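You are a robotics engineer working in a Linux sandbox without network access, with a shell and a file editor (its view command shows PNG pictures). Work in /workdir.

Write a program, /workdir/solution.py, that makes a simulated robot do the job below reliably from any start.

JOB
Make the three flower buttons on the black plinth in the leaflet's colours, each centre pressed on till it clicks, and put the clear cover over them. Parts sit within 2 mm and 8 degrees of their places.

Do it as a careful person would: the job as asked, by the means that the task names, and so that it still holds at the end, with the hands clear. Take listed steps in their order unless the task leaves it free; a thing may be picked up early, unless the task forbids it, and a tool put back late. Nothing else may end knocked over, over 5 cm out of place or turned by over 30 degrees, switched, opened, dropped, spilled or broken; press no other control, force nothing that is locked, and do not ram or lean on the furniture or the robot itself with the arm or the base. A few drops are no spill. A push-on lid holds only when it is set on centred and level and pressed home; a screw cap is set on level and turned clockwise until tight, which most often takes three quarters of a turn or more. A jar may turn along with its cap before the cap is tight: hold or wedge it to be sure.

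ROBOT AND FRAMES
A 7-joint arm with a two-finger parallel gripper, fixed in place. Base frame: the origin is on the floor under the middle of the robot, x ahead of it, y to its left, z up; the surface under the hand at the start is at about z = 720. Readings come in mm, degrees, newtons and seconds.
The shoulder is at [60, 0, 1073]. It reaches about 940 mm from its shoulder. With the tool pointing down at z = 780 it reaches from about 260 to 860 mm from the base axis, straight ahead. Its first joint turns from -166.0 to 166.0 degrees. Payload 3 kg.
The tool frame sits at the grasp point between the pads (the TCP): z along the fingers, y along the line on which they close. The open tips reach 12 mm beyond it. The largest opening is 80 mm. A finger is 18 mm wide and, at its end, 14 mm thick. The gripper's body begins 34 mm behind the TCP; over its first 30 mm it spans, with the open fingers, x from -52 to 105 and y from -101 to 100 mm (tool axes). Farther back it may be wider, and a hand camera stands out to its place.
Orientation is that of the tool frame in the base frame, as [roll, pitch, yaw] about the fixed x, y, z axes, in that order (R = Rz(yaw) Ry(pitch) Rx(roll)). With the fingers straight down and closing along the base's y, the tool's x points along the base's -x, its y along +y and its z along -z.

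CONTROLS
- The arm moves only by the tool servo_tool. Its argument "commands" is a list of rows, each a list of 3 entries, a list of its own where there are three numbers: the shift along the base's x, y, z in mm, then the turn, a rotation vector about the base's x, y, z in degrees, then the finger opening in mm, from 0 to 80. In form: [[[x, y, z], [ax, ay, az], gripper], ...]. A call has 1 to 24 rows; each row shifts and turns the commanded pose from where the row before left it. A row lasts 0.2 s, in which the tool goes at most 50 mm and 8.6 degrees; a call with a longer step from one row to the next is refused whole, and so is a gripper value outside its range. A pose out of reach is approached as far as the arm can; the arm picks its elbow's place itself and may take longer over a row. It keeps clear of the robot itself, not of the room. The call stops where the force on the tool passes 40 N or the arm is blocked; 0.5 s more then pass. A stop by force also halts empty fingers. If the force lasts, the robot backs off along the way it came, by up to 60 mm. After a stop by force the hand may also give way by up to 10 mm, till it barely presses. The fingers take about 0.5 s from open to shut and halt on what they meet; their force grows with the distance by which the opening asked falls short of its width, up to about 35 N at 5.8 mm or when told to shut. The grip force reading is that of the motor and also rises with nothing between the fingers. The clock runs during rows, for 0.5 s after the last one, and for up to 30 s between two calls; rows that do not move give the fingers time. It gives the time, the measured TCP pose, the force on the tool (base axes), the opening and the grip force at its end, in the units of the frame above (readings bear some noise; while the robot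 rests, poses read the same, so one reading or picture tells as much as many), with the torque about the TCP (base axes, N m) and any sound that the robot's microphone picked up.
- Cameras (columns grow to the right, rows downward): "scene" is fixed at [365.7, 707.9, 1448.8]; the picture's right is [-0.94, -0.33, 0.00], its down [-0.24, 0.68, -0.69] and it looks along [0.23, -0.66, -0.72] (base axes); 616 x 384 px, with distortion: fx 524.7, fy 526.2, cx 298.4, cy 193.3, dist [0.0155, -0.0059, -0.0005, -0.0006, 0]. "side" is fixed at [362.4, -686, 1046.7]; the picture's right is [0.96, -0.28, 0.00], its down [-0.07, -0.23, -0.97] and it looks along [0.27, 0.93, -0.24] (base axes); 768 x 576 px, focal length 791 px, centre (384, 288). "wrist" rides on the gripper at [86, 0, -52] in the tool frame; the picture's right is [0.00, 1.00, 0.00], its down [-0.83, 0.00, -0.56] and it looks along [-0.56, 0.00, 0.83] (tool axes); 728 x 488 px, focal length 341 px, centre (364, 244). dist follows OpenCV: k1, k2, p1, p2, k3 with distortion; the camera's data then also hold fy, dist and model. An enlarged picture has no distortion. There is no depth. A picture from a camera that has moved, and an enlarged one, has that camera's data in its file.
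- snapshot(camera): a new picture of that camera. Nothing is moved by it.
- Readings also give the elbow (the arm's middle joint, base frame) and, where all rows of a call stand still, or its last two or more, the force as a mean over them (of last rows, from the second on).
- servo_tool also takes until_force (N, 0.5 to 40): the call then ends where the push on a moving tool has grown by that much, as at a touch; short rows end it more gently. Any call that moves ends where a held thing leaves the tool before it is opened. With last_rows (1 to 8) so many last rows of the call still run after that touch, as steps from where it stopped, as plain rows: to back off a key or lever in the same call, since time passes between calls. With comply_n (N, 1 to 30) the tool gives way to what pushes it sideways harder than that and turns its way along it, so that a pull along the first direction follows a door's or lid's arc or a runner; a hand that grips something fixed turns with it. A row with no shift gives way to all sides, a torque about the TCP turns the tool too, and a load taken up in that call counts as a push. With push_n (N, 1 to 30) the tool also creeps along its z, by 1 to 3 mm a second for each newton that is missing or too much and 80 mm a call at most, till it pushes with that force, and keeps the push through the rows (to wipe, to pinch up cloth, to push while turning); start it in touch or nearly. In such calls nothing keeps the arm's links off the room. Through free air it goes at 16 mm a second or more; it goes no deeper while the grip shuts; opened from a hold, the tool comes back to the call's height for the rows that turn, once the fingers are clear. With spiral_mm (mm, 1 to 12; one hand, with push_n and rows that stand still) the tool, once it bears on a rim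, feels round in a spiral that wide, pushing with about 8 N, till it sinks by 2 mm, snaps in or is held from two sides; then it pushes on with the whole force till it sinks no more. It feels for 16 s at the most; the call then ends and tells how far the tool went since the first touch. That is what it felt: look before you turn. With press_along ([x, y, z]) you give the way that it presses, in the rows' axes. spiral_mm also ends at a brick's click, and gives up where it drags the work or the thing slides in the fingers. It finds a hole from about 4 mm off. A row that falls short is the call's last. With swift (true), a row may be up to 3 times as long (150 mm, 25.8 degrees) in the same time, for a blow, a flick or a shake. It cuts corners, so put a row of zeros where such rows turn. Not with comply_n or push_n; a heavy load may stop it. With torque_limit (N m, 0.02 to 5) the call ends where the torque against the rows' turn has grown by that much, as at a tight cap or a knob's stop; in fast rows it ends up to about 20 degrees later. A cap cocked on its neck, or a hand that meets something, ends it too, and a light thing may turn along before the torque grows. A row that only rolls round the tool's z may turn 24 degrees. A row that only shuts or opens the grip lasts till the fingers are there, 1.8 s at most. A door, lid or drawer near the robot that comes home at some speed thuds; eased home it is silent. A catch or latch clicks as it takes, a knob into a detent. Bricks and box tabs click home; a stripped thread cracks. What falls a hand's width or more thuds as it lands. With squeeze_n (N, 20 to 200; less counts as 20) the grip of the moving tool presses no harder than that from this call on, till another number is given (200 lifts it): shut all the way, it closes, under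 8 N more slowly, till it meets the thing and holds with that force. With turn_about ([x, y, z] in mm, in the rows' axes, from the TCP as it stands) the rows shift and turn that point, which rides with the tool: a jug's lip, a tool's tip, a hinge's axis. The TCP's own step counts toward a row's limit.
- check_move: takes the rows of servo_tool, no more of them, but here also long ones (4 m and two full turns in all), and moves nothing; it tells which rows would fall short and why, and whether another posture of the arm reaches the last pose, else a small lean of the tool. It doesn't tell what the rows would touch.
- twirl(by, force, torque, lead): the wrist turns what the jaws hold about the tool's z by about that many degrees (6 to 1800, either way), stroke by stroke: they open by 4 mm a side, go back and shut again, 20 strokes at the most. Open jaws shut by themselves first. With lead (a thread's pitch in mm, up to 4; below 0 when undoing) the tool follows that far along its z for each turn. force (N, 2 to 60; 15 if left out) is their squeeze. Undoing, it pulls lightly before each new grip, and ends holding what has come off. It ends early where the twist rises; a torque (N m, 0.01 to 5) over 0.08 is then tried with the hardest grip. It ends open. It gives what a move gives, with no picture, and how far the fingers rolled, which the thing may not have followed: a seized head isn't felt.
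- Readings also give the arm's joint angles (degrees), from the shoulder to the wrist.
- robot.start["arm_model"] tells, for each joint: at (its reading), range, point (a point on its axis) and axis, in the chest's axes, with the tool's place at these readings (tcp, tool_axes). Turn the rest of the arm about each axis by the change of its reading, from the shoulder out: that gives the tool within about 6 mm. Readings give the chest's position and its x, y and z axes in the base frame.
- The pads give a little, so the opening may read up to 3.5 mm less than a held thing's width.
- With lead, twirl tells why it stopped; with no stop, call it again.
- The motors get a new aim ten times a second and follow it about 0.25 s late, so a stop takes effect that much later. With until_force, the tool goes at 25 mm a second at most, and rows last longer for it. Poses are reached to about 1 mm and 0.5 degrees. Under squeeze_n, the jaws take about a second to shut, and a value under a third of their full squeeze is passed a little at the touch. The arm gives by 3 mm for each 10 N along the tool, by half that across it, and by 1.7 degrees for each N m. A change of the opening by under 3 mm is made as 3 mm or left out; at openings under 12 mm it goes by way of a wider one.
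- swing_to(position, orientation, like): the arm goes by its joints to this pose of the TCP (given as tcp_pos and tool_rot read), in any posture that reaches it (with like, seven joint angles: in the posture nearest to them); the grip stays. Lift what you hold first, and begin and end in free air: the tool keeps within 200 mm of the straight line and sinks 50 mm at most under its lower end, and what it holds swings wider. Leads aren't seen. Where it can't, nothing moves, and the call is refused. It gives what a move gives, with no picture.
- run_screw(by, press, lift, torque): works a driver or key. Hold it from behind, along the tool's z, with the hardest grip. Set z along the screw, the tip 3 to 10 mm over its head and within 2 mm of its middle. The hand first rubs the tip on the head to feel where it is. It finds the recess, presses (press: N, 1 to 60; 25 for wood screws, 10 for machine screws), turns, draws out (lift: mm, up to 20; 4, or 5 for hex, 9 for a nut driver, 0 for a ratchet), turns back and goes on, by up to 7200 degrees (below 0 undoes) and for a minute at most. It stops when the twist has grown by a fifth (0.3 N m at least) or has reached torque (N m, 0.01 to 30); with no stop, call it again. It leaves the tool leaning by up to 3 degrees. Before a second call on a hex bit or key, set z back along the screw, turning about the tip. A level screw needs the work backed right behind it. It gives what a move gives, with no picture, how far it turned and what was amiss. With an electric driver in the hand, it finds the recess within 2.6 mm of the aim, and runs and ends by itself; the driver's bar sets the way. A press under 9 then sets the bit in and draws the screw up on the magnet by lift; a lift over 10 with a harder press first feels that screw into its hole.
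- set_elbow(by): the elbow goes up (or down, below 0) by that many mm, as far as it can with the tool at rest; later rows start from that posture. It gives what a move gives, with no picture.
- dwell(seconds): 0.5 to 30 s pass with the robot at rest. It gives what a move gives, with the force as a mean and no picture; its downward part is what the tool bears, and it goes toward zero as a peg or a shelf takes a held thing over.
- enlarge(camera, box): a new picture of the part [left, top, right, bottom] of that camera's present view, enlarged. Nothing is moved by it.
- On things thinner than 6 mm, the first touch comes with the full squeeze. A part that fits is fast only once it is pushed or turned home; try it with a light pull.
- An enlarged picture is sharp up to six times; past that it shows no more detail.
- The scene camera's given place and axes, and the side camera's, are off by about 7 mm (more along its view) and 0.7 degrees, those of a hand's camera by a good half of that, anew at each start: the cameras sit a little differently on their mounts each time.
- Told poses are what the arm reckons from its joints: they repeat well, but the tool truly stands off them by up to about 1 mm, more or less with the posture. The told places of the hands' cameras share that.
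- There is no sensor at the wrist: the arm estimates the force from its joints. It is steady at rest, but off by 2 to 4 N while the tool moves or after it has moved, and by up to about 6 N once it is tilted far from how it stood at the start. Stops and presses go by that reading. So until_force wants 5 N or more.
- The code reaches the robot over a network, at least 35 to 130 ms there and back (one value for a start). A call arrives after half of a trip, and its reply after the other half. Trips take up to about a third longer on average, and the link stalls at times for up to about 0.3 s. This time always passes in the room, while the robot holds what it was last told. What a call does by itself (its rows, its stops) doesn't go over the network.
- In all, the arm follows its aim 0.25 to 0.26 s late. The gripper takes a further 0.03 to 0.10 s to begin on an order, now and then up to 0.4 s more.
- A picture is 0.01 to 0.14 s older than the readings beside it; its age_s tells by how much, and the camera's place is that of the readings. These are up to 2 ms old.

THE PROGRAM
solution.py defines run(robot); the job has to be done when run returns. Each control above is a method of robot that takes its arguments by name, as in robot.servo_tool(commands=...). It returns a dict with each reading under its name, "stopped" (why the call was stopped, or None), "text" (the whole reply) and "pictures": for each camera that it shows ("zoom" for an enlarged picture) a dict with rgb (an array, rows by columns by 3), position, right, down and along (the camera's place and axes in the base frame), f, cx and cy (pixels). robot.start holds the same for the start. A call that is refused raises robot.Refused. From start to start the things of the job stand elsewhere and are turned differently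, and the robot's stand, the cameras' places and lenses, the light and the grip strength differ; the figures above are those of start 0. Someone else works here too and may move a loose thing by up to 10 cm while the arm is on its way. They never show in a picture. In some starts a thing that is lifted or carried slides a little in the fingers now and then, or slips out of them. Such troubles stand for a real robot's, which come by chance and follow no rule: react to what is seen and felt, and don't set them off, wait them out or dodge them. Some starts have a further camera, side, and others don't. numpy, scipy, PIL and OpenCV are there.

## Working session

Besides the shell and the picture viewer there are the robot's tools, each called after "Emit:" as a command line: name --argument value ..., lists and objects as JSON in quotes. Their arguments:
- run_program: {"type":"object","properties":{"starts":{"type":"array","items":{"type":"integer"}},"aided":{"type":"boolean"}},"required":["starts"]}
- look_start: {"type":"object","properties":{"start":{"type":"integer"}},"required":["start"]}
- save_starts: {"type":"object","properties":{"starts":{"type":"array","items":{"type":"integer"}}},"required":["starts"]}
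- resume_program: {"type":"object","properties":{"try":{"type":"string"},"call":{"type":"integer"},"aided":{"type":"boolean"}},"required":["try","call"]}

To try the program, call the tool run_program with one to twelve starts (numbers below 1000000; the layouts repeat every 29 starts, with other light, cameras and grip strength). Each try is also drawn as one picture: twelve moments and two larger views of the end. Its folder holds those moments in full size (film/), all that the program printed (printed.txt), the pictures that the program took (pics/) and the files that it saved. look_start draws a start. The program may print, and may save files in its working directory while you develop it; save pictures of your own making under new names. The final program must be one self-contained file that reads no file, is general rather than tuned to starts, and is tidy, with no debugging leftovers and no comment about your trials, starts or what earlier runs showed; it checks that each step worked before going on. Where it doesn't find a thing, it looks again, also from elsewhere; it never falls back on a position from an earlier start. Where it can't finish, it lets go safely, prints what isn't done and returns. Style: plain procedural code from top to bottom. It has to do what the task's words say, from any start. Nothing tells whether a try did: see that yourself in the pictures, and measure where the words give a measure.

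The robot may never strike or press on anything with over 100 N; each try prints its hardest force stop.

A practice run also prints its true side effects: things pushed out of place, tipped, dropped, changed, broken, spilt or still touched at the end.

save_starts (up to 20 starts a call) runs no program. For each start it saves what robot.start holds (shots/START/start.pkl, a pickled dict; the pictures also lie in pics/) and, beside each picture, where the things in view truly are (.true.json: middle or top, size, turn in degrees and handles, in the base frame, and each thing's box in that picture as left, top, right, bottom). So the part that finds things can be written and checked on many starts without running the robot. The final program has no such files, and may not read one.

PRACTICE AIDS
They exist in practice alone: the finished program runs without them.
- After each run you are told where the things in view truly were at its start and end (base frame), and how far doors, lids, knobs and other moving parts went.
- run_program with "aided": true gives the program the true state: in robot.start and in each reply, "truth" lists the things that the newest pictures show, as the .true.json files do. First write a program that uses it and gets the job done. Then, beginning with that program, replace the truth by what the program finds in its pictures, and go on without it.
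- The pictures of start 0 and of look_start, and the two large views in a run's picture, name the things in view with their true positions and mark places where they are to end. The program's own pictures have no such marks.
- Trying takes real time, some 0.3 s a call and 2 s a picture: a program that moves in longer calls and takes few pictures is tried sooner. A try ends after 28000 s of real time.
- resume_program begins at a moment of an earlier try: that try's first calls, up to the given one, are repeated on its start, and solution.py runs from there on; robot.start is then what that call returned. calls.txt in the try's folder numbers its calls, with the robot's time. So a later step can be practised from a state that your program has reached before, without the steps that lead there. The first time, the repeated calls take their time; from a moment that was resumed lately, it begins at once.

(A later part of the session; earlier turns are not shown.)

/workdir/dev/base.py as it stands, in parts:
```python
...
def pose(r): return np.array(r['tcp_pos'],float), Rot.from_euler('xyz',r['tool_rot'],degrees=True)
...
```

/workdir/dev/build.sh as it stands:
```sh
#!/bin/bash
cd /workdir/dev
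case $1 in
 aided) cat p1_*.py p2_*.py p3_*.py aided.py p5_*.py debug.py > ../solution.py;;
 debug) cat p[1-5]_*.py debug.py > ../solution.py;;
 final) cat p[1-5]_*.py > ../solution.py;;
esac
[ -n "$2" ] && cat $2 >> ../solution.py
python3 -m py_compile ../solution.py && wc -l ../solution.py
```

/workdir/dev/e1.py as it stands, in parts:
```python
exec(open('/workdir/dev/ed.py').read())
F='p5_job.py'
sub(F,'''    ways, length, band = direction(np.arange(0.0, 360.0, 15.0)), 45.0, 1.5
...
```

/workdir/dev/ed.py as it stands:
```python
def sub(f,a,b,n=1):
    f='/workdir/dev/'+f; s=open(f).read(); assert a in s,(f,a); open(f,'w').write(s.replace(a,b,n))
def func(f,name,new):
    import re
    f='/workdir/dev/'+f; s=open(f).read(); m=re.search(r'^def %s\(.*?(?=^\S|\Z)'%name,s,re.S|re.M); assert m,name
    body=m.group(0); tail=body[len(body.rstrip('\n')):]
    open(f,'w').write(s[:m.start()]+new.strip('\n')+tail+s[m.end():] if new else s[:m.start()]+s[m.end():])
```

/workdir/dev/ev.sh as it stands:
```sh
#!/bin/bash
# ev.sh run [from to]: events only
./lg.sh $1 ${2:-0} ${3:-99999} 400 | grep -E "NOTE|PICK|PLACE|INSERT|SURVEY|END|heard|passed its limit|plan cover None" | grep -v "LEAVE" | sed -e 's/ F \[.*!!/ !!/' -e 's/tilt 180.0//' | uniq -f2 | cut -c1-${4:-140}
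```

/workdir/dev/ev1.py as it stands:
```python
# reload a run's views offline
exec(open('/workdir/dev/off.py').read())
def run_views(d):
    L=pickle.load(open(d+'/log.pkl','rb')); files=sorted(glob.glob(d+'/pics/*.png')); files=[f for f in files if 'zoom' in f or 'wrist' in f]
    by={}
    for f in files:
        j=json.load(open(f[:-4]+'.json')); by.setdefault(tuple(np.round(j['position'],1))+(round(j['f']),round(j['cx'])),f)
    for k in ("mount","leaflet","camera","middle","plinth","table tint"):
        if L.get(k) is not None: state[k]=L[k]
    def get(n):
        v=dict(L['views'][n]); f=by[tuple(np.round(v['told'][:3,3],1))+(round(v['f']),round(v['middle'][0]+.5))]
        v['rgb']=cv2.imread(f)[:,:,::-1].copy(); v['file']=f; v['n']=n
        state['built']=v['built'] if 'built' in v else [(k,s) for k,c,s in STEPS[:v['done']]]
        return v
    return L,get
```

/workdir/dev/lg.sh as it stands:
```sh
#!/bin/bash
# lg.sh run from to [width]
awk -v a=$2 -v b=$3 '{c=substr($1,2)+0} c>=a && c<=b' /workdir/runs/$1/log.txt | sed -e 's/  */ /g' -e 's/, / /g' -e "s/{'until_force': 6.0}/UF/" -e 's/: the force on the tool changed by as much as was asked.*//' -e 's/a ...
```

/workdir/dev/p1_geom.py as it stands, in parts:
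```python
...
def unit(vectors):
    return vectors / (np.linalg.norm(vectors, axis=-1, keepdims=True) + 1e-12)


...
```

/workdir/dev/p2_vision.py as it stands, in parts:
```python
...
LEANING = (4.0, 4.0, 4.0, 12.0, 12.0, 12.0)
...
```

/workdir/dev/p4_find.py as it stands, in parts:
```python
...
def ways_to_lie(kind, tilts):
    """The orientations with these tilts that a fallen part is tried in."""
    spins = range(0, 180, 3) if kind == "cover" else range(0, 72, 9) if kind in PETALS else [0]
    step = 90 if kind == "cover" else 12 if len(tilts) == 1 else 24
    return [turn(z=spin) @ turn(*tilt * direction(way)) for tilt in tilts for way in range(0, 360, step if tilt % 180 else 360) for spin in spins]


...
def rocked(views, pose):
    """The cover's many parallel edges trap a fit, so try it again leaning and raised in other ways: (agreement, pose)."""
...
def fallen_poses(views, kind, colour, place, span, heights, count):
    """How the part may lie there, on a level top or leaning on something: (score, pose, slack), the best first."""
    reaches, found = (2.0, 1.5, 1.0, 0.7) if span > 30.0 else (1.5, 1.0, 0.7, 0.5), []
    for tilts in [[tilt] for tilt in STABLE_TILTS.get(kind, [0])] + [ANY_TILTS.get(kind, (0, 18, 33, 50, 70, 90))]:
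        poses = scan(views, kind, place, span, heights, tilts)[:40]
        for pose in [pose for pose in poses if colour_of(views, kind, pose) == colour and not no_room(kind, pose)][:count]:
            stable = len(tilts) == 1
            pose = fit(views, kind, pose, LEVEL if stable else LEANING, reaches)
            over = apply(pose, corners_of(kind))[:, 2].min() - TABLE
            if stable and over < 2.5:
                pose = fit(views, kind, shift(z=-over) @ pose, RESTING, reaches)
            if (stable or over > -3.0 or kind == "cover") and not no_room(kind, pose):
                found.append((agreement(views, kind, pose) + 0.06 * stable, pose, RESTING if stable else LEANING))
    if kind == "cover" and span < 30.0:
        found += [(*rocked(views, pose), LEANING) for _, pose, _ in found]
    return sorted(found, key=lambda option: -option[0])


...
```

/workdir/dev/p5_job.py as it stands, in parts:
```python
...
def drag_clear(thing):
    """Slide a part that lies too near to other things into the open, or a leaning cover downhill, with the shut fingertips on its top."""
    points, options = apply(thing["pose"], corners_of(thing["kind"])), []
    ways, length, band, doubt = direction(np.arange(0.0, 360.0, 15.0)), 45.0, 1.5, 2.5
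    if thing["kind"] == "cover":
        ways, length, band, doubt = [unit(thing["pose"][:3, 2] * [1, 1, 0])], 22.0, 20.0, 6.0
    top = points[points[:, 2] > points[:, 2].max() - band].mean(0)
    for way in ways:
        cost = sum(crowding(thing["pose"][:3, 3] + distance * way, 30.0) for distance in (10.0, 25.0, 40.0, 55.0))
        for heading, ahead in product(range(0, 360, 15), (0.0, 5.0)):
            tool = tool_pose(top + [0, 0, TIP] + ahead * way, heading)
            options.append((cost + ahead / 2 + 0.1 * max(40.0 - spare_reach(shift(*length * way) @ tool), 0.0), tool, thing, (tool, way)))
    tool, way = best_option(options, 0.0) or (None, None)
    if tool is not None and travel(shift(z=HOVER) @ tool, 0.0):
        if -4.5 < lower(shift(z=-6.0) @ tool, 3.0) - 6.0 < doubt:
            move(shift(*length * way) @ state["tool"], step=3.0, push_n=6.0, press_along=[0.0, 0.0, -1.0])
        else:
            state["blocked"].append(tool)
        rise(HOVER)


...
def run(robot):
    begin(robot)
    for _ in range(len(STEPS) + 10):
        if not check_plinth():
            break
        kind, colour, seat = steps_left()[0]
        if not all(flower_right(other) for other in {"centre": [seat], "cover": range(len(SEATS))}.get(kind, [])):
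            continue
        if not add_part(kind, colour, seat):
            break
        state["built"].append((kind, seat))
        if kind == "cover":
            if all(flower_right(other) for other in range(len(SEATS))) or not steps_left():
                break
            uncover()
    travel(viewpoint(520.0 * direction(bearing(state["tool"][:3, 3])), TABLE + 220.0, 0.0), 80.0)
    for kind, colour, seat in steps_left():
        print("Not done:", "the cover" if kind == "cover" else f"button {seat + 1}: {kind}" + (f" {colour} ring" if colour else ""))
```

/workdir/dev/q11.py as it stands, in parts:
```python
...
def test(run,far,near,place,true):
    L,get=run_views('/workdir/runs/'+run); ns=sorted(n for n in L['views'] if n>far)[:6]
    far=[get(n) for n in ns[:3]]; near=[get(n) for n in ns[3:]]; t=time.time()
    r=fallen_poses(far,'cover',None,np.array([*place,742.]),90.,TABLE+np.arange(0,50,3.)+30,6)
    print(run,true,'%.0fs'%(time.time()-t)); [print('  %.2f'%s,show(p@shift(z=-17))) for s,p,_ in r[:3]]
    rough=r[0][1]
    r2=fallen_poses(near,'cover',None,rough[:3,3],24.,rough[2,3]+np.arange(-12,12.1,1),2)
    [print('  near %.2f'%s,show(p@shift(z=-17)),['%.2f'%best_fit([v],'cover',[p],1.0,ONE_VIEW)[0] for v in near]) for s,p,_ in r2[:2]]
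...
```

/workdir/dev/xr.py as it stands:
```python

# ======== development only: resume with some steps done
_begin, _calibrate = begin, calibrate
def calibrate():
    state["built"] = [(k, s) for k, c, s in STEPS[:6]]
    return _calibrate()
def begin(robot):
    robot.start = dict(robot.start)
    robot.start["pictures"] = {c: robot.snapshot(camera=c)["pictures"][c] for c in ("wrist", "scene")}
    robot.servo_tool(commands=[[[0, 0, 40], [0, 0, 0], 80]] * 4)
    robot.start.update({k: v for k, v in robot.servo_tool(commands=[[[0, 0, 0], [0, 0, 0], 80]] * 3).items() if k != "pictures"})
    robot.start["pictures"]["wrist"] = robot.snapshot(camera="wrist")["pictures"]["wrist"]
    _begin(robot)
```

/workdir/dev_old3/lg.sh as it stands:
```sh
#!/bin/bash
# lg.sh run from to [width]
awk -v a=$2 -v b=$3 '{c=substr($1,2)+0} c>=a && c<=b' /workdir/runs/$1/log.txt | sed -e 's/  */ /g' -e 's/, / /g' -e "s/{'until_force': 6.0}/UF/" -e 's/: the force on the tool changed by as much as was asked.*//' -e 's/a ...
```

Emit:
run_program --starts '[100,101,102,103,104,105,106,107,108,109,110,111]' --aided true

```text
start 100: the program ran to its end; ended at 438 s after 337 calls; force stops 0; side effects: none; picture: runs/056_start100/film.png
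truly, at the start (base frame, mm): sample plinth middle [723.0, 69.0, 733.0], turned -88.0 degrees; button back middle [894.0, -100.0, 730.0], turned -88.0 degrees; large orange petal ring middle [741.0, 333.0, 742.0], turned -89.0 degrees; small white petal ring middle [818.0, 265.0, 742.0], turned -58.0 degrees; button back middle [642.0, 202.0, 730.0], turned 130.0 degrees; large pink petal ring middle [816.0, 334.0, 742.0], turned -72.0 degrees; small yellow petal ring middle [668.0, 263.0, 742.0], turned -41.0 degrees; button back middle [767.0, -167.0, 730.0], turned -138.0 degrees; large green petal ring middle [667.0, 332.0, 742.0], turned -55.0 degrees; small red petal ring middle [743.0, 264.0, 742.0], turned -24.0 degrees; clear cover middle [854.0, 96.0, 737.0], turned -73.0 degrees; button centre middle [852.0, -41.0, 725.0], turned -73.0 degrees; button centre middle [600.0, -154.0, 725.0], turned 48.0 degrees; button centre middle [614.0, -14.0, 725.0], turned -135.0 degrees
truly, at the end (base frame, mm): sample plinth middle [723.0, 69.0, 733.0], turned -88.0 degrees; button back middle [725.0, 15.0, 751.0], turned -62.0 degrees; large orange petal ring middle [720.0, 123.0, 751.0], turned -89.0 degrees; small white petal ring middle [722.0, 125.0, 754.0], turned 19.0 degrees; button back middle [721.0, 124.0, 751.0], turned 128.0 degrees; large pink petal ring middle [724.0, 70.0, 751.0], turned -16.0 degrees; small yellow petal ring middle [724.0, 70.0, 754.0], turned 20.0 degrees; button back middle [723.0, 70.0, 751.0], turned -118.0 degrees; large green petal ring middle [724.0, 15.0, 751.0], turned -161.0 degrees; small red petal ring middle [724.0, 14.0, 754.0], turned -125.0 degrees; clear cover middle [723.0, 70.0, 757.0], turned 92.0 degrees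; button centre middle [721.0, 124.0, 761.0], turned -104.0 degrees; button centre middle [723.0, 70.0, 761.0], turned 64.0 degrees; button centre middle [725.0, 15.0, 761.0], turned -125.0 degrees; parts rail middle [765.0, -95.0, 729.0], turned 0.0 degrees; green sieve middle [680.0, -257.0, 734.0], turned -81.0 degrees

start 101: the program ran to its end; ended at 456 s after 359 calls; force stops 0; side effects: none; picture: runs/056_start101/film.png
truly, at the start (base frame, mm): sample plinth middle [548.0, 114.0, 733.0], turned 3.0 degrees; button back middle [658.0, -53.0, 730.0], turned 89.0 degrees; large orange petal ring middle [706.0, 363.0, 742.0], turned -128.0 degrees; small white petal ring middle [722.0, 262.0, 742.0], turned -97.0 degrees; button back middle [581.0, 16.0, 730.0], turned 133.0 degrees; large pink petal ring middle [765.0, 317.0, 742.0], turned -111.0 degrees; small yellow petal ring middle [605.0, 355.0, 742.0], turned -80.0 degrees; button back middle [729.0, 53.0, 730.0], turned -14.0 degrees; large green petal ring middle [648.0, 409.0, 742.0], turned -94.0 degrees; small red petal ring middle [664.0, 308.0, 742.0], turned -63.0 degrees; clear cover middle [852.0, 107.0, 737.0], turned -90.0 degrees; button centre middle [697.0, -75.0, 725.0], turned 164.0 degrees; button centre middle [739.0, 166.0, 725.0], turned -179.0 degrees; button centre middle [796.0, 90.0, 725.0], turned 145.0 degrees; green sieve middle [630.0, -157.0, 734.0], turned -81.0 degrees; orange sieve middle [630.0, -277.0, 734.0], turned -96.0 degrees
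truly, at the end (base frame, mm): sample plinth middle [548.0, 114.0, 733.0], turned 3.0 degrees; button back middle [548.0, 114.0, 751.0], turned 102.0 degrees; large orange petal ring middle [492.0, 111.0, 751.0], turned -141.0 degrees; small white petal ring middle [493.0, 111.0, 754.0], turned -105.0 degrees; button back middle [493.0, 111.0, 751.0], turned 139.0 degrees; large pink petal ring middle [547.0, 113.0, 751.0], turned -142.0 degrees; small yellow petal ring middle [548.0, 113.0, 754.0], turned -106.0 degrees; button back middle [602.0, 117.0, 751.0], turned -78.0 degrees; large green petal ring middle [601.0, 117.0, 751.0], turned -141.0 degrees; small red petal ring middle [602.0, 116.0, 754.0], turned -105.0 degrees; clear cover middle [548.0, 114.0, 757.0], turned -178.0 degrees; button centre middle [602.0, 117.0, 761.0], turned -171.0 degrees; button centre middle [548.0, 114.0, 761.0], turned -180.0 degrees; button centre middle [493.0, 111.0, 761.0], turned 154.0 degrees; parts rail middle [706.0, 4.0, 729.0], turned 1.0 degrees; green sieve middle [630.0, -157.0, 734.0], turned -81.0 degrees

start 102: the program ran to its end; ended at 477 s after 377 calls; force stops 0; side effects: none; picture: runs/056_start102/film.png
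truly, at the start (base frame, mm): sample plinth middle [709.0, -8.0, 733.0], turned -93.0 degrees; button back middle [840.0, 18.0, 730.0], turned -171.0 degrees; large orange petal ring middle [734.0, 237.0, 742.0], turned -83.0 degrees; small white petal ring middle [818.0, 177.0, 742.0], turned -52.0 degrees; button back middle [809.0, -193.0, 730.0], turned -170.0 degrees; large pink petal ring middle [809.0, 246.0, 742.0], turned -66.0 degrees; small yellow petal ring middle [669.0, 159.0, 742.0], turned -35.0 degrees; button back middle [856.0, -102.0, 730.0], turned 114.0 degrees; large green petal ring middle [661.0, 228.0, 742.0], turned -49.0 degrees; small red petal ring middle [744.0, 168.0, 742.0], turned -18.0 degrees; clear cover middle [540.0, -29.0, 737.0], turned -77.0 degrees; button centre middle [466.0, -103.0, 725.0], turned -65.0 degrees; button centre middle [628.0, -194.0, 725.0], turned -65.0 degrees; button centre middle [549.0, -182.0, 725.0], turned -46.0 degrees; peg board middle [738.0, 204.0, 733.0], turned -83.0 degrees; parts rail middle [715.0, -145.0, 729.0], turned 0.0 degrees
truly, at the end (base frame, mm): sample plinth middle [709.0, -8.0, 733.0], turned -93.0 degrees; button back middle [709.0, -8.0, 751.0], turned -170.0 degrees; large orange petal ring middle [713.0, 47.0, 751.0], turned -21.0 degrees; small white petal ring middle [712.0, 47.0, 754.0], turned 15.0 degrees; button back middle [712.0, 47.0, 751.0], turned -137.0 degrees; large pink petal ring middle [710.0, -9.0, 751.0], turned -20.0 degrees; small yellow petal ring middle [710.0, -9.0, 754.0], turned 16.0 degrees; button back middle [706.0, -63.0, 751.0], turned 113.0 degrees; large green petal ring middle [707.0, -63.0, 751.0], turned 51.0 degrees; small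 red petal ring middle [707.0, -64.0, 754.0], turned -57.0 degrees; clear cover middle [709.0, -9.0, 757.0], turned 87.0 degrees; button centre middle [709.0, -8.0, 761.0], turned -47.0 degrees; button centre middle [712.0, 47.0, 761.0], turned -84.0 degrees; button centre middle [706.0, -63.0, 761.0], turned -30.0 degrees; parts rail middle [715.0, -145.0, 729.0], turned 0.0 degrees; green sieve middle [630.0, -307.0, 734.0], turned -81.0 degrees

start 103: the program ran to its end; ended at 492 s after 385 calls; force stops 0; side effects: none; picture: runs/056_start103/film.png
truly, at the start (base frame, mm): sample plinth middle [676.0, 74.0, 733.0], turned -95.0 degrees; button back middle [825.0, -225.0, 730.0], turned -102.0 degrees; large orange petal ring middle [706.0, 314.0, 742.0], turned -102.0 degrees; small white petal ring middle [765.0, 230.0, 742.0], turned -71.0 degrees; button back middle [648.0, -136.0, 730.0], turned -114.0 degrees; large pink petal ring middle [780.0, 298.0, 742.0], turned -85.0 degrees; small yellow petal ring middle [619.0, 262.0, 742.0], turned -54.0 degrees; button back middle [596.0, 12.0, 730.0], turned 173.0 degrees; large green petal ring middle [634.0, 330.0, 742.0], turned -68.0 degrees; small red petal ring middle [692.0, 246.0, 742.0], turned -37.0 degrees; clear cover middle [798.0, 90.0, 737.0], turned -108.0 degrees; button centre middle [810.0, -152.0, 725.0], turned -136.0 degrees; button centre middle [845.0, -73.0, 725.0], turned -50.0 degrees; button centre middle [650.0, -179.0, 725.0], turned -102.0 degrees
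truly, at the end (base frame, mm): sample plinth middle [676.0, 74.0, 733.0], turned -95.0 degrees; button back middle [671.0, 20.0, 751.0], turned -85.0 degrees; large orange petal ring middle [681.0, 127.0, 751.0], turned -95.0 degrees; small white petal ring middle [682.0, 129.0, 754.0], turned 14.0 degrees; button back middle [676.0, 74.0, 751.0], turned -37.0 degrees; large pink petal ring middle [676.0, 74.0, 751.0], turned -24.0 degrees; small yellow petal ring middle [677.0, 74.0, 754.0], turned 12.0 degrees; button back middle [681.0, 129.0, 751.0], turned -172.0 degrees; large green petal ring middle [671.0, 19.0, 751.0], turned -23.0 degrees; small red petal ring middle [671.0, 20.0, 754.0], turned 13.0 degrees; clear cover middle [676.0, 73.0, 757.0], turned -95.0 degrees; button centre middle [676.0, 74.0, 761.0], turned -42.0 degrees; button centre middle [681.0, 129.0, 761.0], turned -33.0 degrees; button centre middle [671.0, 20.0, 761.0], turned -41.0 degrees; parts rail middle [715.0, -95.0, 729.0], turned 0.0 degrees; green sieve middle [630.0, -257.0, 734.0], turned -81.0 degrees

start 104: the program ran to its end; ended at 499 s after 386 calls; force stops 0; side effects: none; picture: runs/056_start104/film.png
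truly, at the start (base frame, mm): sample plinth middle [580.0, 144.0, 733.0], turned 44.0 degrees; button back middle [635.0, -38.0, 730.0], turned -121.0 degrees; large orange petal ring middle [585.0, 395.0, 742.0], turned -106.0 degrees; small white petal ring middle [638.0, 308.0, 742.0], turned -75.0 degrees; button back middle [797.0, -108.0, 730.0], turned -18.0 degrees; large pink petal ring middle [657.0, 375.0, 742.0], turned -89.0 degrees; small yellow petal ring middle [494.0, 349.0, 742.0], turned -58.0 degrees; button back middle [782.0, 32.0, 730.0], turned 141.0 degrees; large green petal ring middle [513.0, 416.0, 742.0], turned -72.0 degrees; small red petal ring middle [566.0, 329.0, 742.0], turned -41.0 degrees; clear cover middle [746.0, 232.0, 737.0], turned -91.0 degrees; button centre middle [709.0, -39.0, 725.0], turned -39.0 degrees; button centre middle [408.0, 62.0, 725.0], turned -53.0 degrees; button centre middle [537.0, -60.0, 725.0], turned 174.0 degrees; green sieve middle [580.0, -157.0, 734.0], turned -81.0 degrees; orange sieve middle [580.0, -277.0, 734.0], turned -96.0 degrees
truly, at the end (base frame, mm): sample plinth middle [580.0, 144.0, 733.0], turned 44.0 degrees; button back middle [540.0, 105.0, 751.0], turned -59.0 degrees; large orange petal ring middle [539.0, 104.0, 751.0], turned -100.0 degrees; small white petal ring middle [540.0, 104.0, 754.0], turned -64.0 degrees; button back middle [619.0, 182.0, 751.0], turned 21.0 degrees; large pink petal ring middle [579.0, 143.0, 751.0], turned -99.0 degrees; small yellow petal ring middle [580.0, 143.0, 754.0], turned -63.0 degrees; button back middle [579.0, 144.0, 751.0], turned 156.0 degrees; large green petal ring middle [618.0, 180.0, 751.0], turned -99.0 degrees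; small red petal ring middle [620.0, 182.0, 754.0], turned 9.0 degrees; clear cover middle [579.0, 143.0, 757.0], turned -136.0 degrees; button centre middle [619.0, 182.0, 761.0], turned 63.0 degrees; button centre middle [540.0, 105.0, 761.0], turned -50.0 degrees; button centre middle [579.0, 144.0, 761.0], turned -160.0 degrees; parts rail middle [665.0, 5.0, 729.0], turned 0.0 degrees; peg board middle [576.0, 364.0, 733.0], turned -106.0 degrees

start 105: the program ran to its end; ended at 585 s after 416 calls; force stops 0; side effects: none; picture: runs/056_start105/film.png
truly, at the start (base frame, mm): sample plinth middle [624.0, 68.0, 733.0], turned -177.0 degrees; button back middle [901.0, -160.0, 730.0], turned 118.0 degrees; large orange petal ring middle [725.0, 225.0, 742.0], turned -89.0 degrees; small white petal ring middle [802.0, 157.0, 742.0], turned -58.0 degrees; button back middle [909.0, -108.0, 730.0], turned 62.0 degrees; large pink petal ring middle [801.0, 227.0, 742.0], turned -72.0 degrees; small yellow petal ring middle [652.0, 155.0, 742.0], turned -41.0 degrees; button back middle [775.0, 67.0, 730.0], turned -34.0 degrees; large green petal ring middle [651.0, 224.0, 742.0], turned -55.0 degrees; small red petal ring middle [727.0, 156.0, 742.0], turned -24.0 degrees; clear cover middle [870.0, 24.0, 737.0], turned -90.0 degrees; button centre middle [749.0, -89.0, 725.0], turned 22.0 degrees; button centre middle [800.0, -60.0, 725.0], turned 81.0 degrees; button centre middle [736.0, -18.0, 725.0], turned -115.0 degrees
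truly, at the end (base frame, mm): sample plinth middle [624.0, 68.0, 733.0], turned -177.0 degrees; button back middle [569.0, 66.0, 751.0], turned 151.0 degrees; large orange petal ring middle [678.0, 70.0, 751.0], turned -106.0 degrees; small white petal ring middle [679.0, 71.0, 754.0], turned -70.0 degrees; button back middle [623.0, 69.0, 751.0], turned 72.0 degrees; large pink petal ring middle [623.0, 68.0, 751.0], turned -106.0 degrees; small yellow petal ring middle [623.0, 68.0, 754.0], turned -70.0 degrees; button back middle [679.0, 71.0, 751.0], turned -31.0 degrees; large green petal ring middle [568.0, 65.0, 751.0], turned -106.0 degrees; small red petal ring middle [569.0, 65.0, 754.0], turned -69.0 degrees; clear cover middle [623.0, 68.0, 757.0], turned -177.0 degrees; button centre middle [569.0, 66.0, 761.0], turned 90.0 degrees; button centre middle [679.0, 71.0, 761.0], turned 90.0 degrees; button centre middle [623.0, 69.0, 761.0], turned -107.0 degrees; peg board middle [726.0, 193.0, 733.0], turned -89.0 degrees; parts rail middle [765.0, -145.0, 729.0], turned 0.0 degrees

start 106: the program ran to its end; ended at 468 s after 352 calls; force stops 0; side effects: none; picture: runs/056_start106/film.png
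truly, at the start (base frame, mm): sample plinth middle [524.0, 186.0, 733.0], turned 177.0 degrees; button back middle [513.0, 34.0, 730.0], turned 47.0 degrees; large orange petal ring middle [595.0, 470.0, 742.0], turned -111.0 degrees; small white petal ring middle [641.0, 379.0, 742.0], turned -80.0 degrees; button back middle [554.0, 99.0, 730.0], turned -156.0 degrees; large pink petal ring middle [665.0, 444.0, 742.0], turned -94.0 degrees; small yellow petal ring middle [501.0, 432.0, 742.0], turned -63.0 degrees; button back middle [511.0, 270.0, 730.0], turned 58.0 degrees; large green petal ring middle [525.0, 497.0, 742.0], turned -77.0 degrees; small red petal ring middle [571.0, 405.0, 742.0], turned -46.0 degrees; clear cover middle [770.0, 210.0, 737.0], turned -92.0 degrees; button centre middle [807.0, 20.0, 725.0], turned 147.0 degrees; button centre middle [672.0, 150.0, 725.0], turned 79.0 degrees; button centre middle [705.0, -10.0, 725.0], turned 165.0 degrees; peg board middle [583.0, 440.0, 733.0], turned -111.0 degrees
truly, at the end (base frame, mm): sample plinth middle [524.0, 186.0, 733.0], turned 177.0 degrees; button back middle [470.0, 189.0, 751.0], turned 68.0 degrees; large orange petal ring middle [578.0, 183.0, 751.0], turned -110.0 degrees; small white petal ring middle [578.0, 183.0, 754.0], turned -146.0 degrees; button back middle [524.0, 186.0, 751.0], turned -153.0 degrees; large pink petal ring middle [524.0, 185.0, 751.0], turned -110.0 degrees; small yellow petal ring middle [525.0, 185.0, 754.0], turned -74.0 degrees; button back middle [579.0, 184.0, 751.0], turned 61.0 degrees; large green petal ring middle [469.0, 188.0, 751.0], turned -110.0 degrees; small red petal ring middle [470.0, 188.0, 754.0], turned -74.0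 degrees; clear cover middle [524.0, 186.0, 757.0], turned 177.0 degrees; button centre middle [579.0, 184.0, 761.0], turned 81.0 degrees; button centre middle [524.0, 186.0, 761.0], turned 86.0 degrees; button centre middle [470.0, 189.0, 761.0], turned -172.0 degrees; parts rail middle [665.0, 55.0, 729.0], turned 0.0 degrees; peg board middle [583.0, 440.0, 733.0], turned -111.0 degrees

start 107: the program ran to its end; ended at 418 s after 338 calls; force stops 0; side effects: none; picture: runs/056_start107/film.png
truly, at the start (base frame, mm): sample plinth middle [583.0, 53.0, 733.0], turned -178.0 degrees; button back middle [632.0, -26.0, 730.0], turned 116.0 degrees; large orange petal ring middle [673.0, 320.0, 742.0], turned -110.0 degrees; small white petal ring middle [720.0, 228.0, 742.0], turned -79.0 degrees; button back middle [773.0, -74.0, 730.0], turned -170.0 degrees; large pink petal ring middle [744.0, 293.0, 742.0], turned -93.0 degrees; small yellow petal ring middle [579.0, 281.0, 742.0], turned -62.0 degrees; button back middle [787.0, -178.0, 730.0], turned -41.0 degrees; large green petal ring middle [604.0, 346.0, 742.0], turned -76.0 degrees; small red petal ring middle [650.0, 254.0, 742.0], turned -45.0 degrees; clear cover middle [765.0, 83.0, 737.0], turned -85.0 degrees; button centre middle [598.0, -18.0, 725.0], turned -125.0 degrees; button centre middle [807.0, -62.0, 725.0], turned -13.0 degrees; button centre middle [547.0, -18.0, 725.0], turned -66.0 degrees; parts rail middle [665.0, -95.0, 729.0], turned 0.0 degrees; green sieve middle [580.0, -257.0, 734.0], turned -81.0 degrees
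truly, at the end (base frame, mm): sample plinth middle [583.0, 53.0, 733.0], turned -178.0 degrees; button back middle [638.0, 56.0, 751.0], turned 156.0 degrees; large orange petal ring middle [637.0, 54.0, 751.0], turned -105.0 degrees; small white petal ring middle [637.0, 55.0, 754.0], turned -69.0 degrees; button back middle [527.0, 51.0, 751.0], turned -170.0 degrees; large pink petal ring middle [583.0, 51.0, 751.0], turned -105.0 degrees; small yellow petal ring middle [583.0, 52.0, 754.0], turned -69.0 degrees; button back middle [583.0, 53.0, 751.0], turned -24.0 degrees; large green petal ring middle [527.0, 50.0, 751.0], turned -107.0 degrees; small red petal ring middle [528.0, 50.0, 754.0], turned -71.0 degrees; clear cover middle [582.0, 53.0, 757.0], turned -178.0 degrees; button centre middle [527.0, 51.0, 761.0], turned -54.0 degrees; button centre middle [638.0, 56.0, 761.0], turned -10.0 degrees; button centre middle [583.0, 53.0, 761.0], turned -116.0 degrees; parts rail middle [665.0, -95.0, 729.0], turned 0.0 degrees; peg board middle [661.0, 289.0, 733.0], turned -110.0 degrees

start 108: the program ran to its end; ended at 420 s after 329 calls; force stops 0; side effects: none; picture: runs/056_start108/film.png
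truly, at the start (base frame, mm): sample plinth middle [586.0, 225.0, 733.0], turned 173.0 degrees; button back middle [525.0, 314.0, 730.0], turned -139.0 degrees; large orange petal ring middle [677.0, 421.0, 742.0], turned -88.0 degrees; small white petal ring middle [755.0, 354.0, 742.0], turned -57.0 degrees; button back middle [778.0, -31.0, 730.0], turned 21.0 degrees; large pink petal ring middle [752.0, 423.0, 742.0], turned -71.0 degrees; small yellow petal ring middle [605.0, 348.0, 742.0], turned -40.0 degrees; button back middle [706.0, -77.0, 730.0], turned 165.0 degrees; large green petal ring middle [603.0, 418.0, 742.0], turned -54.0 degrees; small red petal ring middle [680.0, 351.0, 742.0], turned -23.0 degrees; clear cover middle [761.0, 131.0, 737.0], turned -90.0 degrees; button centre middle [600.0, 99.0, 725.0], turned -47.0 degrees; button centre middle [695.0, 100.0, 725.0], turned 29.0 degrees; button centre middle [526.0, -52.0, 725.0], turned 123.0 degrees; green sieve middle [580.0, -157.0, 734.0], turned -81.0 degrees; orange sieve middle [580.0, -277.0, 734.0], turned -96.0 degrees
truly, at the end (base frame, mm): sample plinth middle [587.0, 225.0, 733.0], turned 173.0 degrees; button back middle [642.0, 218.0, 751.0], turned -158.0 degrees; large orange petal ring middle [641.0, 216.0, 751.0], turned -116.0 degrees; small white petal ring middle [642.0, 216.0, 754.0], turned -80.0 degrees; button back middle [532.0, 232.0, 751.0], turned 46.0 degrees; large pink petal ring middle [586.0, 224.0, 751.0], turned -115.0 degrees; small yellow petal ring middle [587.0, 224.0, 754.0], turned -79.0 degrees; button back middle [587.0, 225.0, 751.0], turned -169.0 degrees; large green petal ring middle [532.0, 231.0, 751.0], turned -115.0 degrees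; small red petal ring middle [533.0, 231.0, 754.0], turned -8.0 degrees; clear cover middle [586.0, 225.0, 757.0], turned 172.0 degrees; button centre middle [532.0, 232.0, 761.0], turned -34.0 degrees; button centre middle [587.0, 225.0, 761.0], turned 40.0 degrees; button centre middle [642.0, 218.0, 761.0], turned 146.0 degrees; peg board middle [679.0, 387.0, 733.0], turned -87.0 degrees; parts rail middle [665.0, 5.0, 729.0], turned 0.0 degrees

start 109: the program ran to its end; ended at 489 s after 378 calls; force stops 0; side effects: none; picture: runs/056_start109/film.png
truly, at the start (base frame, mm): sample plinth middle [705.0, 39.0, 733.0], turned 90.0 degrees; button back middle [563.0, 210.0, 730.0], turned -160.0 degrees; large orange petal ring middle [741.0, 329.0, 742.0], turned -102.0 degrees; small white petal ring middle [801.0, 245.0, 742.0], turned -71.0 degrees; button back middle [610.0, -158.0, 730.0], turned 9.0 degrees; large pink petal ring middle [815.0, 314.0, 742.0], turned -85.0 degrees; small yellow petal ring middle [654.0, 276.0, 742.0], turned -54.0 degrees; button back middle [805.0, -147.0, 730.0], turned -67.0 degrees; large green petal ring middle [668.0, 344.0, 742.0], turned -68.0 degrees; small red petal ring middle [728.0, 261.0, 742.0], turned -37.0 degrees; clear cover middle [798.0, 81.0, 737.0], turned -90.0 degrees; button centre middle [576.0, 12.0, 725.0], turned 48.0 degrees; button centre middle [850.0, -99.0, 725.0], turned -138.0 degrees; button centre middle [550.0, -63.0, 725.0], turned 152.0 degrees
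truly, at the end (base frame, mm): sample plinth middle [705.0, 39.0, 733.0], turned 90.0 degrees; button back middle [706.0, 39.0, 751.0], turned 177.0 degrees; large orange petal ring middle [704.0, -15.0, 751.0], turned 164.0 degrees; small white petal ring middle [704.0, -15.0, 754.0], turned -162.0 degrees; button back middle [705.0, -15.0, 751.0], turned 25.0 degrees; large pink petal ring middle [707.0, 40.0, 751.0], turned 17.0 degrees; small yellow petal ring middle [706.0, 39.0, 754.0], turned -19.0 degrees; button back middle [706.0, 94.0, 751.0], turned -18.0 degrees; large green petal ring middle [707.0, 95.0, 751.0], turned 18.0 degrees; small red petal ring middle [706.0, 94.0, 754.0], turned -91.0 degrees; clear cover middle [706.0, 40.0, 757.0], turned 90.0 degrees; button centre middle [706.0, 94.0, 761.0], turned 52.0 degrees; button centre middle [705.0, -15.0, 761.0], turned -130.0 degrees; button centre middle [706.0, 39.0, 761.0], turned 157.0 degrees; parts rail middle [715.0, -95.0, 729.0], turned 0.0 degrees; peg board middle [734.0, 297.0, 733.0], turned -102.0 degrees

start 110: the program ran to its end; ended at 510 s after 382 calls; force stops 0; side effects: none; picture: runs/056_start110/film.png
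truly, at the start (base frame, mm): sample plinth middle [552.0, 0.0, 733.0], turned 173.0 degrees; button back middle [765.0, -138.0, 730.0], turned 33.0 degrees; large orange petal ring middle [634.0, 320.0, 742.0], turned -78.0 degrees; small white petal ring middle [722.0, 268.0, 742.0], turned -47.0 degrees; button back middle [635.0, -126.0, 730.0], turned -172.0 degrees; large pink petal ring middle [707.0, 336.0, 742.0], turned -61.0 degrees; small yellow petal ring middle [576.0, 237.0, 742.0], turned -30.0 degrees; button back middle [584.0, -159.0, 730.0], turned -177.0 degrees; large green petal ring middle [561.0, 305.0, 742.0], turned -44.0 degrees; small red petal ring middle [649.0, 253.0, 742.0], turned -13.0 degrees; clear cover middle [780.0, 27.0, 737.0], turned -88.0 degrees; button centre middle [541.0, 102.0, 725.0], turned -130.0 degrees; button centre middle [702.0, 133.0, 725.0], turned 73.0 degrees; button centre middle [704.0, 10.0, 725.0], turned 100.0 degrees; parts rail middle [665.0, -95.0, 729.0], turned 0.0 degrees; peg board middle [641.0, 288.0, 733.0], turned -78.0 degrees
truly, at the end (base frame, mm): sample plinth middle [552.0, -1.0, 733.0], turned 173.0 degrees; button back middle [552.0, 0.0, 751.0], turned 55.0 degrees; large orange petal ring middle [606.0, -9.0, 751.0], turned -116.0 degrees; small white petal ring middle [607.0, -9.0, 754.0], turned -80.0 degrees; large pink petal ring middle [551.0, -1.0, 751.0], turned -115.0 degrees; small yellow petal ring middle [552.0, -1.0, 754.0], turned -79.0 degrees; button back middle [607.0, -8.0, 751.0], turned -158.0 degrees; large green petal ring middle [497.0, 4.0, 751.0], turned -116.0 degrees; small red petal ring middle [498.0, 5.0, 754.0], turned -8.0 degrees; clear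 cover middle [552.0, 0.0, 757.0], turned 173.0 degrees; button centre middle [497.0, 6.0, 761.0], turned -155.0 degrees; button centre middle [552.0, 0.0, 761.0], turned 64.0 degrees; button centre middle [607.0, -8.0, 761.0], turned 98.0 degrees; parts rail middle [665.0, -95.0, 729.0], turned 0.0 degrees; green sieve middle [580.0, -257.0, 734.0], turned -81.0 degrees; peg board middle [641.0, 288.0, 733.0], turned -78.0 degrees

start 111: the program ran to its end; ended at 451 s after 358 calls; force stops 0; side effects: none; picture: runs/056_start111/film.png
truly, at the start (base frame, mm): sample plinth middle [704.0, 219.0, 733.0], turned -92.0 degrees; button back middle [807.0, 0.0, 730.0], turned -144.0 degrees; large orange petal ring middle [650.0, 463.0, 742.0], turned -87.0 degrees; small white petal ring middle [728.0, 397.0, 742.0], turned -56.0 degrees; button back middle [618.0, 210.0, 730.0], turned -19.0 degrees; large pink petal ring middle [725.0, 467.0, 742.0], turned -70.0 degrees; small yellow petal ring middle [579.0, 390.0, 742.0], turned -39.0 degrees; button back middle [552.0, 66.0, 730.0], turned 136.0 degrees; large green petal ring middle [575.0, 459.0, 742.0], turned -53.0 degrees; small red petal ring middle [654.0, 394.0, 742.0], turned -22.0 degrees; clear cover middle [825.0, 284.0, 737.0], turned -96.0 degrees; button centre middle [627.0, 306.0, 725.0], turned 174.0 degrees; button centre middle [785.0, 148.0, 725.0], turned 179.0 degrees; button centre middle [546.0, 23.0, 725.0], turned 148.0 degrees; green sieve middle [630.0, -107.0, 734.0], turned -81.0 degrees; orange sieve middle [630.0, -227.0, 734.0], turned -96.0 degrees
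truly, at the end (base frame, mm): sample plinth middle [704.0, 219.0, 733.0], turned -92.0 degrees; button back middle [703.0, 163.0, 751.0], turned -121.0 degrees; large orange petal ring middle [707.0, 273.0, 751.0], turned -92.0 degrees; small white petal ring middle [708.0, 274.0, 754.0], turned 16.0 degrees; button back middle [705.0, 218.0, 751.0], turned -32.0 degrees; large pink petal ring middle [706.0, 218.0, 751.0], turned -21.0 degrees; small yellow petal ring middle [705.0, 219.0, 754.0], turned 16.0 degrees; button back middle [707.0, 274.0, 751.0], turned 155.0 degrees; large green petal ring middle [704.0, 162.0, 751.0], turned -20.0 degrees; small red petal ring middle [703.0, 164.0, 754.0], turned 15.0 degrees; clear cover middle [705.0, 218.0, 757.0], turned -92.0 degrees; button centre middle [705.0, 218.0, 761.0], turned 158.0 degrees; button centre middle [703.0, 163.0, 761.0], turned 177.0 degrees; button centre middle [707.0, 274.0, 761.0], turned 134.0 degrees; parts rail middle [715.0, 55.0, 729.0], turned 0.0 degrees; green sieve middle [630.0, -107.0, 734.0], turned -81.0 degrees
```

```bash
cd /workdir/dev && python3 sm.py 056 | cut -c1-220
```

```text
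056_start100 L13 done 13 cpu 50 t437 snaps3 OK13 y1 | 295:draw 299:pick-cover
056_start101 L14 done 13 cpu 49 t455 snaps3 OK13 y1 | 313:draw 317:pick-cover 321:draw 325:pick-cover
056_start102 L15 done 13 cpu 66 t477 snaps3 OK13 y1 | 43:pick-back 46:INSP-back 60:surv
056_start103 L16 done 13 cpu 58 t492 snaps3 OK13 y1 | 259:pick-centre 273:S+
056_start104 L17 done 13 cpu 66 t499 snaps3 OK13 y1 | 22:pick-back 25:INSP-back 39:surv 231:ins-small 242:ins-small
056_start105 L18 done 13 cpu 106 t585 snaps3 OK13 y1 | 71:ins-back 164:SLIP 166:place-small 180:S+ 347:draw 351:pick-cover 363:SLIP 365:place-cover 378:S+
056_start106 L19 done 13 cpu 49 t468 snaps3 OK13 y1 | 314:draw 318:pick-cover
056_start107 L20 done 13 cpu 48 t418 snaps3 OK13 y1 | 
056_start108 L21 done 13 cpu 49 t420 snaps3 OK13 y1 | 291:draw 295:pick-cover
056_start109 L22 done 13 cpu 64 t489 snaps3 OK13 y2 | 315:INSP-cover 329:surv 333:draw 337:pick-cover
056_start110 L23 done 13 cpu 50 t509 snaps3 OK13 y1 | 143:ins-large 154:ins-large 164:STOP 343:draw 347:pick-cover
056_start111 L24 done 13 cpu 51 t451 snaps3 OK13 y1 | 145:ins-large 316:draw 320:pick-cover
```

```bash
cd /workdir/dev; mkdir -p bak56 && cp p*.py bak56/; grep -n "STABLE_TILTS =\|ANY_TILTS =\|^LEVEL\|^RESTING\|^LEANING\|^COVER" p*.py; cat q11.py | cut -c1-260; ./ev.sh 048_start84 240 330 130 | head -12; python3 - <<'E'
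import re
d='048_start84'
print(open(f'/workdir/runs/{d}/calls.txt').read().split('\n')[:2])
E
```

```text
p1_geom.py:42:COVER, ROUNDING, WALL = (87.5, 28.5, 34.0), 2.5, 3.0
p2_vision.py:261:RESTING = (3.0, 3.0, 0.4, 0.3, 0.3, 10.0)
p2_vision.py:262:LEVEL = (3.0, 3.0, 3.0, 0.3, 0.3, 10.0)
p2_vision.py:263:LEANING = (4.0, 4.0, 4.0, 12.0, 12.0, 12.0)
p4_find.py:5:STABLE_TILTS = {"back": (0, TIPPED, 90, 131), "centre": (0, 90, 180)}
p4_find.py:6:ANY_TILTS = {"back": (0, 20, 40, 60, 75, 108, 130, 155, 180), "centre": (0, 30, 60, 90, 120, 150, 180), "cover": (8, 16, 26, 36)}
exec(open('/workdir/dev/ev1.py').read())
def test(run,far,near,place,true):
    L,get=run_views('/workdir/runs/'+run); ns=sorted(n for n in L['views'] if n>far)[:6]
    far=[get(n) for n in ns[:3]]; near=[get(n) for n in ns[3:]]; t=time.time()
    r=fallen_poses(far,'cover',None,np.array([*place,742.]),90.,TABLE+np.arange(0,50,3.)+30,6)
    print(run,true,'%.0fs'%(time.time()-t)); [print('  %.2f'%s,show(p@shift(z=-17))) for s,p,_ in r[:3]]
    rough=r[0][1]
    r2=fallen_poses(near,'cover',None,rough[:3,3],24.,rough[2,3]+np.arange(-12,12.1,1),2)
    [print('  near %.2f'%s,show(p@shift(z=-17)),['%.2f'%best_fit([v],'cover',[p],1.0,ONE_VIEW)[0] for v in near]) for s,p,_ in r2[:2]]
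test('047_start84',91,0,(679,25),'667 -10 750 y6 t35')
test('047_start84',60,0,(657,55.7),'656 45 764 y1 t0')
test('046_start82',61,0,(681.5,199.6),'660 204 759 y-68 t23')
test('046_start82',94,0,(719.7,220.4),'712 221 763 y90 t7')
test('046_start82',122,0,(722.4,241),'722 232 765 y90 t16')
[251 1186s] NOTE SEARCH+ cover [668.93 46.02 779.68] yaw 11.0 tilt 0.2 TRUE [([669.0 46.0 764.0] -169.0 0)]
[257 1227s] PICK cover None [-11.57 0. 1.36] yaw 180.0 
[262 1232s] NOTE HOOK [ 14. -12. 0.] -21
[264 1236s] NOTE LOST [('cover' None 1)] [681.18 34.8 799.36]
[267 1239s] PLACE cover None 1 False
[294 1352s] NOTE SEARCH- cover [681.18 34.8 799.36] yaw 0.0 tilt 0.0 TRUE [([674.0 -33.0 748.0] -173.0 90)]
[306 1389s] SURVEY plinth [664.95 45.09 747.43] yaw 6.1 tilt 0.0 True [('c' 656 -27)]
[310 1404s] PICK cover None None
['1 2.2 s swing_to', '2 3.7 s servo_tool']
```

```bash
cd /workdir/dev && python3 - <<'E'
exec(open('ed.py').read())
sub('p4_find.py','''"centre": (0, 90, 180)}''','''"centre": (0, 90, 180), "cover": (0, 90)}''')
sub('p4_find.py','''    step = 90 if kind == "cover" else 12 if len(tilts) == 1 else 24
''','''    step = (180 if 90 in tilts else 90) if kind == "cover" else 12 if len(tilts) == 1 else 24
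''')
E
cat >> q11.py <<'E'
test('048_start84',267,0,(681.2,34.8),'674 -33 748 y7 t90')
E
python3 q11.py 2>&1 | cut -c1-120; awk '$2>1238 && $2<1246' ../runs/048_start84/calls.txt
```

```text
047_start84 667 -10 750 y6 t35 15s
  0.47 [669.68 -22.91 748.51] yaw 8.3 tilt 89.8
  0.47 [667.6  -13.21 750.53] yaw 6.4 tilt 89.1
  0.38 [667.18  -4.56 748.63] yaw 6.2 tilt 89.4
  near 0.76 [666.06 -10.72 746.12] yaw 6.4 tilt 33.7 ['0.73', '0.74', '0.82']
  near 0.76 [666.26 -10.74 746.18] yaw 6.3 tilt 33.7 ['0.73', '0.73', '0.82']
047_start84 656 45 764 y1 t0 16s
  0.64 [666.21  45.15 762.11] yaw 1.6 tilt 0.3
  0.63 [645.8   44.8  761.99] yaw 1.6 tilt 0.5
  0.60 [632.08  44.36 762.01] yaw 1.5 tilt 0.3
  near 0.86 [656.41  45.11 763.38] yaw 1.1 tilt 0.3 ['0.78', '0.82', '0.88']
  near 0.82 [656.66  45.55 762.96] yaw 1.3 tilt 1.0 ['0.77', '0.81', '0.87']
046_start82 660 204 759 y-68 t23 14s
  0.47 [650.25 198.97 748.36] yaw 108.3 tilt 89.6
  0.35 [640.78 220.08 748.74] yaw 112.3 tilt 89.7
  0.33 [640.39 242.78 754.42] yaw 113.7 tilt 0.0
  near 0.36 [654.59 193.47 748.66] yaw 111.4 tilt 89.8 ['0.48', '0.38', '0.24']
  near 0.34 [648.93 202.98 747.93] yaw 111.0 tilt 89.6 ['0.51', '0.32', '0.36']
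046_start82 712 221 763 y90 t7 14s
  0.36 [713.84 225.72 765.88] yaw 89.8 tilt 6.3
  0.34 [715.72 231.01 760.59] yaw 89.2 tilt 0.0
  0.32 [631.03 251.97 737.11] yaw 87.6 tilt 0.6
  near 0.85 [712.21 221.43 763.84] yaw 90.0 tilt 7.2 ['0.83', '0.86', '0.88']
  near 0.84 [712.17 221.4  763.49] yaw 90.0 tilt 6.6 ['0.83', '0.86', '0.91']
046_start82 722 232 765 y90 t16 16s
  0.48 [731.71 231.99 748.8 ] yaw 89.5 tilt 89.7
  0.31 [722.   221.32 761.83] yaw 92.8 tilt 0.0
  0.27 [723.47 201.8  764.04] yaw 93.3 tilt 0.1
  near 0.48 [730.96 232.53 748.74] yaw 89.7 tilt 89.1 ['0.43', '0.43', '0.57']
  near 0.43 [730.96 232.04 748.65] yaw 89.7 tilt 89.1 ['0.43', '0.43', '0.57']
048_start84 674 -33 748 y7 t90 19s
  0.74 [674.83 -32.36 747.87] yaw 8.9 tilt 89.7
  0.52 [673.71 -27.54 748.6 ] yaw 9.9 tilt 89.1
  0.49 [683.5  -21.55 756.8 ] yaw 6.4 tilt 0.1
  near 0.73 [676.67 -31.32 752.44] yaw 6.6 tilt 89.8 ['0.57', '0.80', '0.81']
  near 0.69 [676.51 -31.09 752.31] yaw 6.9 tilt 89.6 ['0.57', '0.78', '0.80']
625 1238.6 s servo_tool
626 1238.7 s snapshot
627 1238.7 s snapshot
628 1241.1 s servo_tool
629 1241.1 s enlarge
630 1245.0 s servo_tool
631 1245.1 s enlarge
```

```bash
cd /workdir/dev && python3 - <<'E'
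exec(open('ed.py').read())
sub('p4_find.py','''    if kind == "cover" and span < 30.0:
        found += [(*rocked(views, pose), LEANING) for _, pose, _ in found]
''','''    if kind == "cover":
        # The outline of a cover on its side meets many stray edges, so it has to fit well.
        found = [option for option in found if option[0] > 0.6 or option[1][2, 2] > 0.5]
        found += [(*rocked(views, pose), LEANING) for _, pose, _ in found if span < 30.0 and pose[2, 2] > 0.5]
''')
sub('p5_job.py','''    """Slide a part that lies too near to other things into the open, or a leaning cover downhill, with the shut fingertips on its top."""
''','''    """With the shut fingertips on a part's top, slide it into the open. A cover is slid downhill, or tipped toward its open side."""
''')
sub('p5_job.py','''        ways, length, band, doubt = [unit(thing["pose"][:3, 2] * [1, 1, 0])], 22.0, 20.0, 6.0
''','''        downhill, on_side = unit(thing["pose"][:3, 2] * [1, 1, 0]), thing["pose"][2, 2] < 0.5
        ways, length, band, doubt = ([-downhill], 35.0, 4.0, 6.0) if on_side else ([downhill], 22.0, 20.0, 6.0)
''')
E
python3 q11.py 2>&1 | grep -v "^  0" | cut -c1-120; sed -i 's/STEPS\[:6\]\]/STEPS[:-1]]; state["clicked"] = {0, 1, 2}/' xr.py; ./build.sh debug xr.py
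```

```text
047_start84 667 -10 750 y6 t35 18s
  near 0.32 [761.3  -44.13 719.02] yaw 6.0 tilt 10.8 ['0.30', '0.32', '0.39']
  near 0.30 [760.96 -44.27 719.45] yaw 5.8 tilt 9.9 ['0.28', '0.33', '0.35']
047_start84 656 45 764 y1 t0 21s
  near 0.86 [656.41  45.11 763.38] yaw 1.1 tilt 0.3 ['0.78', '0.82', '0.88']
  near 0.82 [656.66  45.55 762.96] yaw 1.3 tilt 1.0 ['0.77', '0.81', '0.87']
046_start82 660 204 759 y-68 t23 18s
  near 0.28 [637.25 227.45 767.33] yaw 87.3 tilt 1.2 ['0.34', '0.32', '0.19']
  near 0.24 [623.99 229.14 744.66] yaw 90.6 tilt 15.8 ['0.30', '0.26', '0.19']
046_start82 712 221 763 y90 t7 14s
  near 0.85 [712.21 221.43 763.84] yaw 90.0 tilt 7.2 ['0.83', '0.86', '0.88']
  near 0.84 [712.17 221.4  763.49] yaw 90.0 tilt 6.6 ['0.83', '0.86', '0.91']
046_start82 722 232 765 y90 t16 15s
  near 0.78 [721.9  232.03 765.63] yaw 89.6 tilt 16.0 ['0.76', '0.83', '0.88']
  near 0.77 [721.83 232.02 765.44] yaw 89.6 tilt 16.1 ['0.76', '0.83', '0.88']
048_start84 674 -33 748 y7 t90 13s
  near 0.73 [676.67 -31.32 752.44] yaw 6.6 tilt 89.8 ['0.57', '0.80', '0.81']
  near 0.66 [689.56 -29.7  752.64] yaw 6.5 tilt 89.9 ['0.41', '0.72', '0.77']
1974 ../solution.py
```

Emit:
resume_program --try "048_start84" --call 627 --aided true

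```text
start 84: the program ran to its end; ended at 2220 s after 312 calls; force stops 0; side effects: none; picture: runs/057_start84/film.png
truly, at the start (base frame, mm): sample plinth middle [664.0, 45.0, 733.0], turned 6.0 degrees; button back middle [791.0, 144.0, 730.0], turned -88.0 degrees; large orange petal ring middle [696.0, 367.0, 742.0], turned -103.0 degrees; small white petal ring middle [755.0, 283.0, 742.0], turned -72.0 degrees; button back middle [746.0, -90.0, 730.0], turned 50.0 degrees; large pink petal ring middle [770.0, 351.0, 742.0], turned -86.0 degrees; small yellow petal ring middle [609.0, 316.0, 742.0], turned -55.0 degrees; button back middle [918.0, -27.0, 730.0], turned -1.0 degrees; large green petal ring middle [624.0, 384.0, 742.0], turned -69.0 degrees; small red petal ring middle [682.0, 300.0, 742.0], turned -38.0 degrees; clear cover middle [862.0, 178.0, 737.0], turned -97.0 degrees; button centre middle [853.0, 6.0, 725.0], turned 129.0 degrees; button centre middle [623.0, -74.0, 725.0], turned -28.0 degrees; button centre middle [739.0, 182.0, 725.0], turned 49.0 degrees; peg board middle [689.0, 335.0, 733.0], turned -103.0 degrees
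truly, at the end (base frame, mm): sample plinth middle [664.0, 45.0, 733.0], turned 6.0 degrees; large orange petal ring middle [609.0, 39.0, 751.0], turned -137.0 degrees; small white petal ring middle [610.0, 39.0, 754.0], turned -101.0 degrees; large pink petal ring middle [664.0, 44.0, 751.0], turned -64.0 degrees; small yellow petal ring middle [664.0, 45.0, 754.0], turned -100.0 degrees; large green petal ring middle [719.0, 50.0, 751.0], turned -66.0 degrees; small red petal ring middle [719.0, 51.0, 754.0], turned -30.0 degrees; clear cover middle [665.0, 44.0, 757.0], turned -174.0 degrees; button centre middle [719.0, 51.0, 761.0], turned 87.0 degrees; button centre middle [664.0, 45.0, 761.0], turned -18.0 degrees; button centre middle [610.0, 39.0, 761.0], turned 36.0 degrees; parts rail middle [765.0, -45.0, 729.0], turned 0.0 degrees; green sieve middle [680.0, -207.0, 734.0], turned -81.0 degrees; peg board middle [689.0, 335.0, 733.0], turned -103.0 degrees; sieve lid middle [800.0, -207.0, 737.0], turned -90.0 degrees; orange sieve middle [680.0, -327.0, 734.0], turned -96.0 degrees
```

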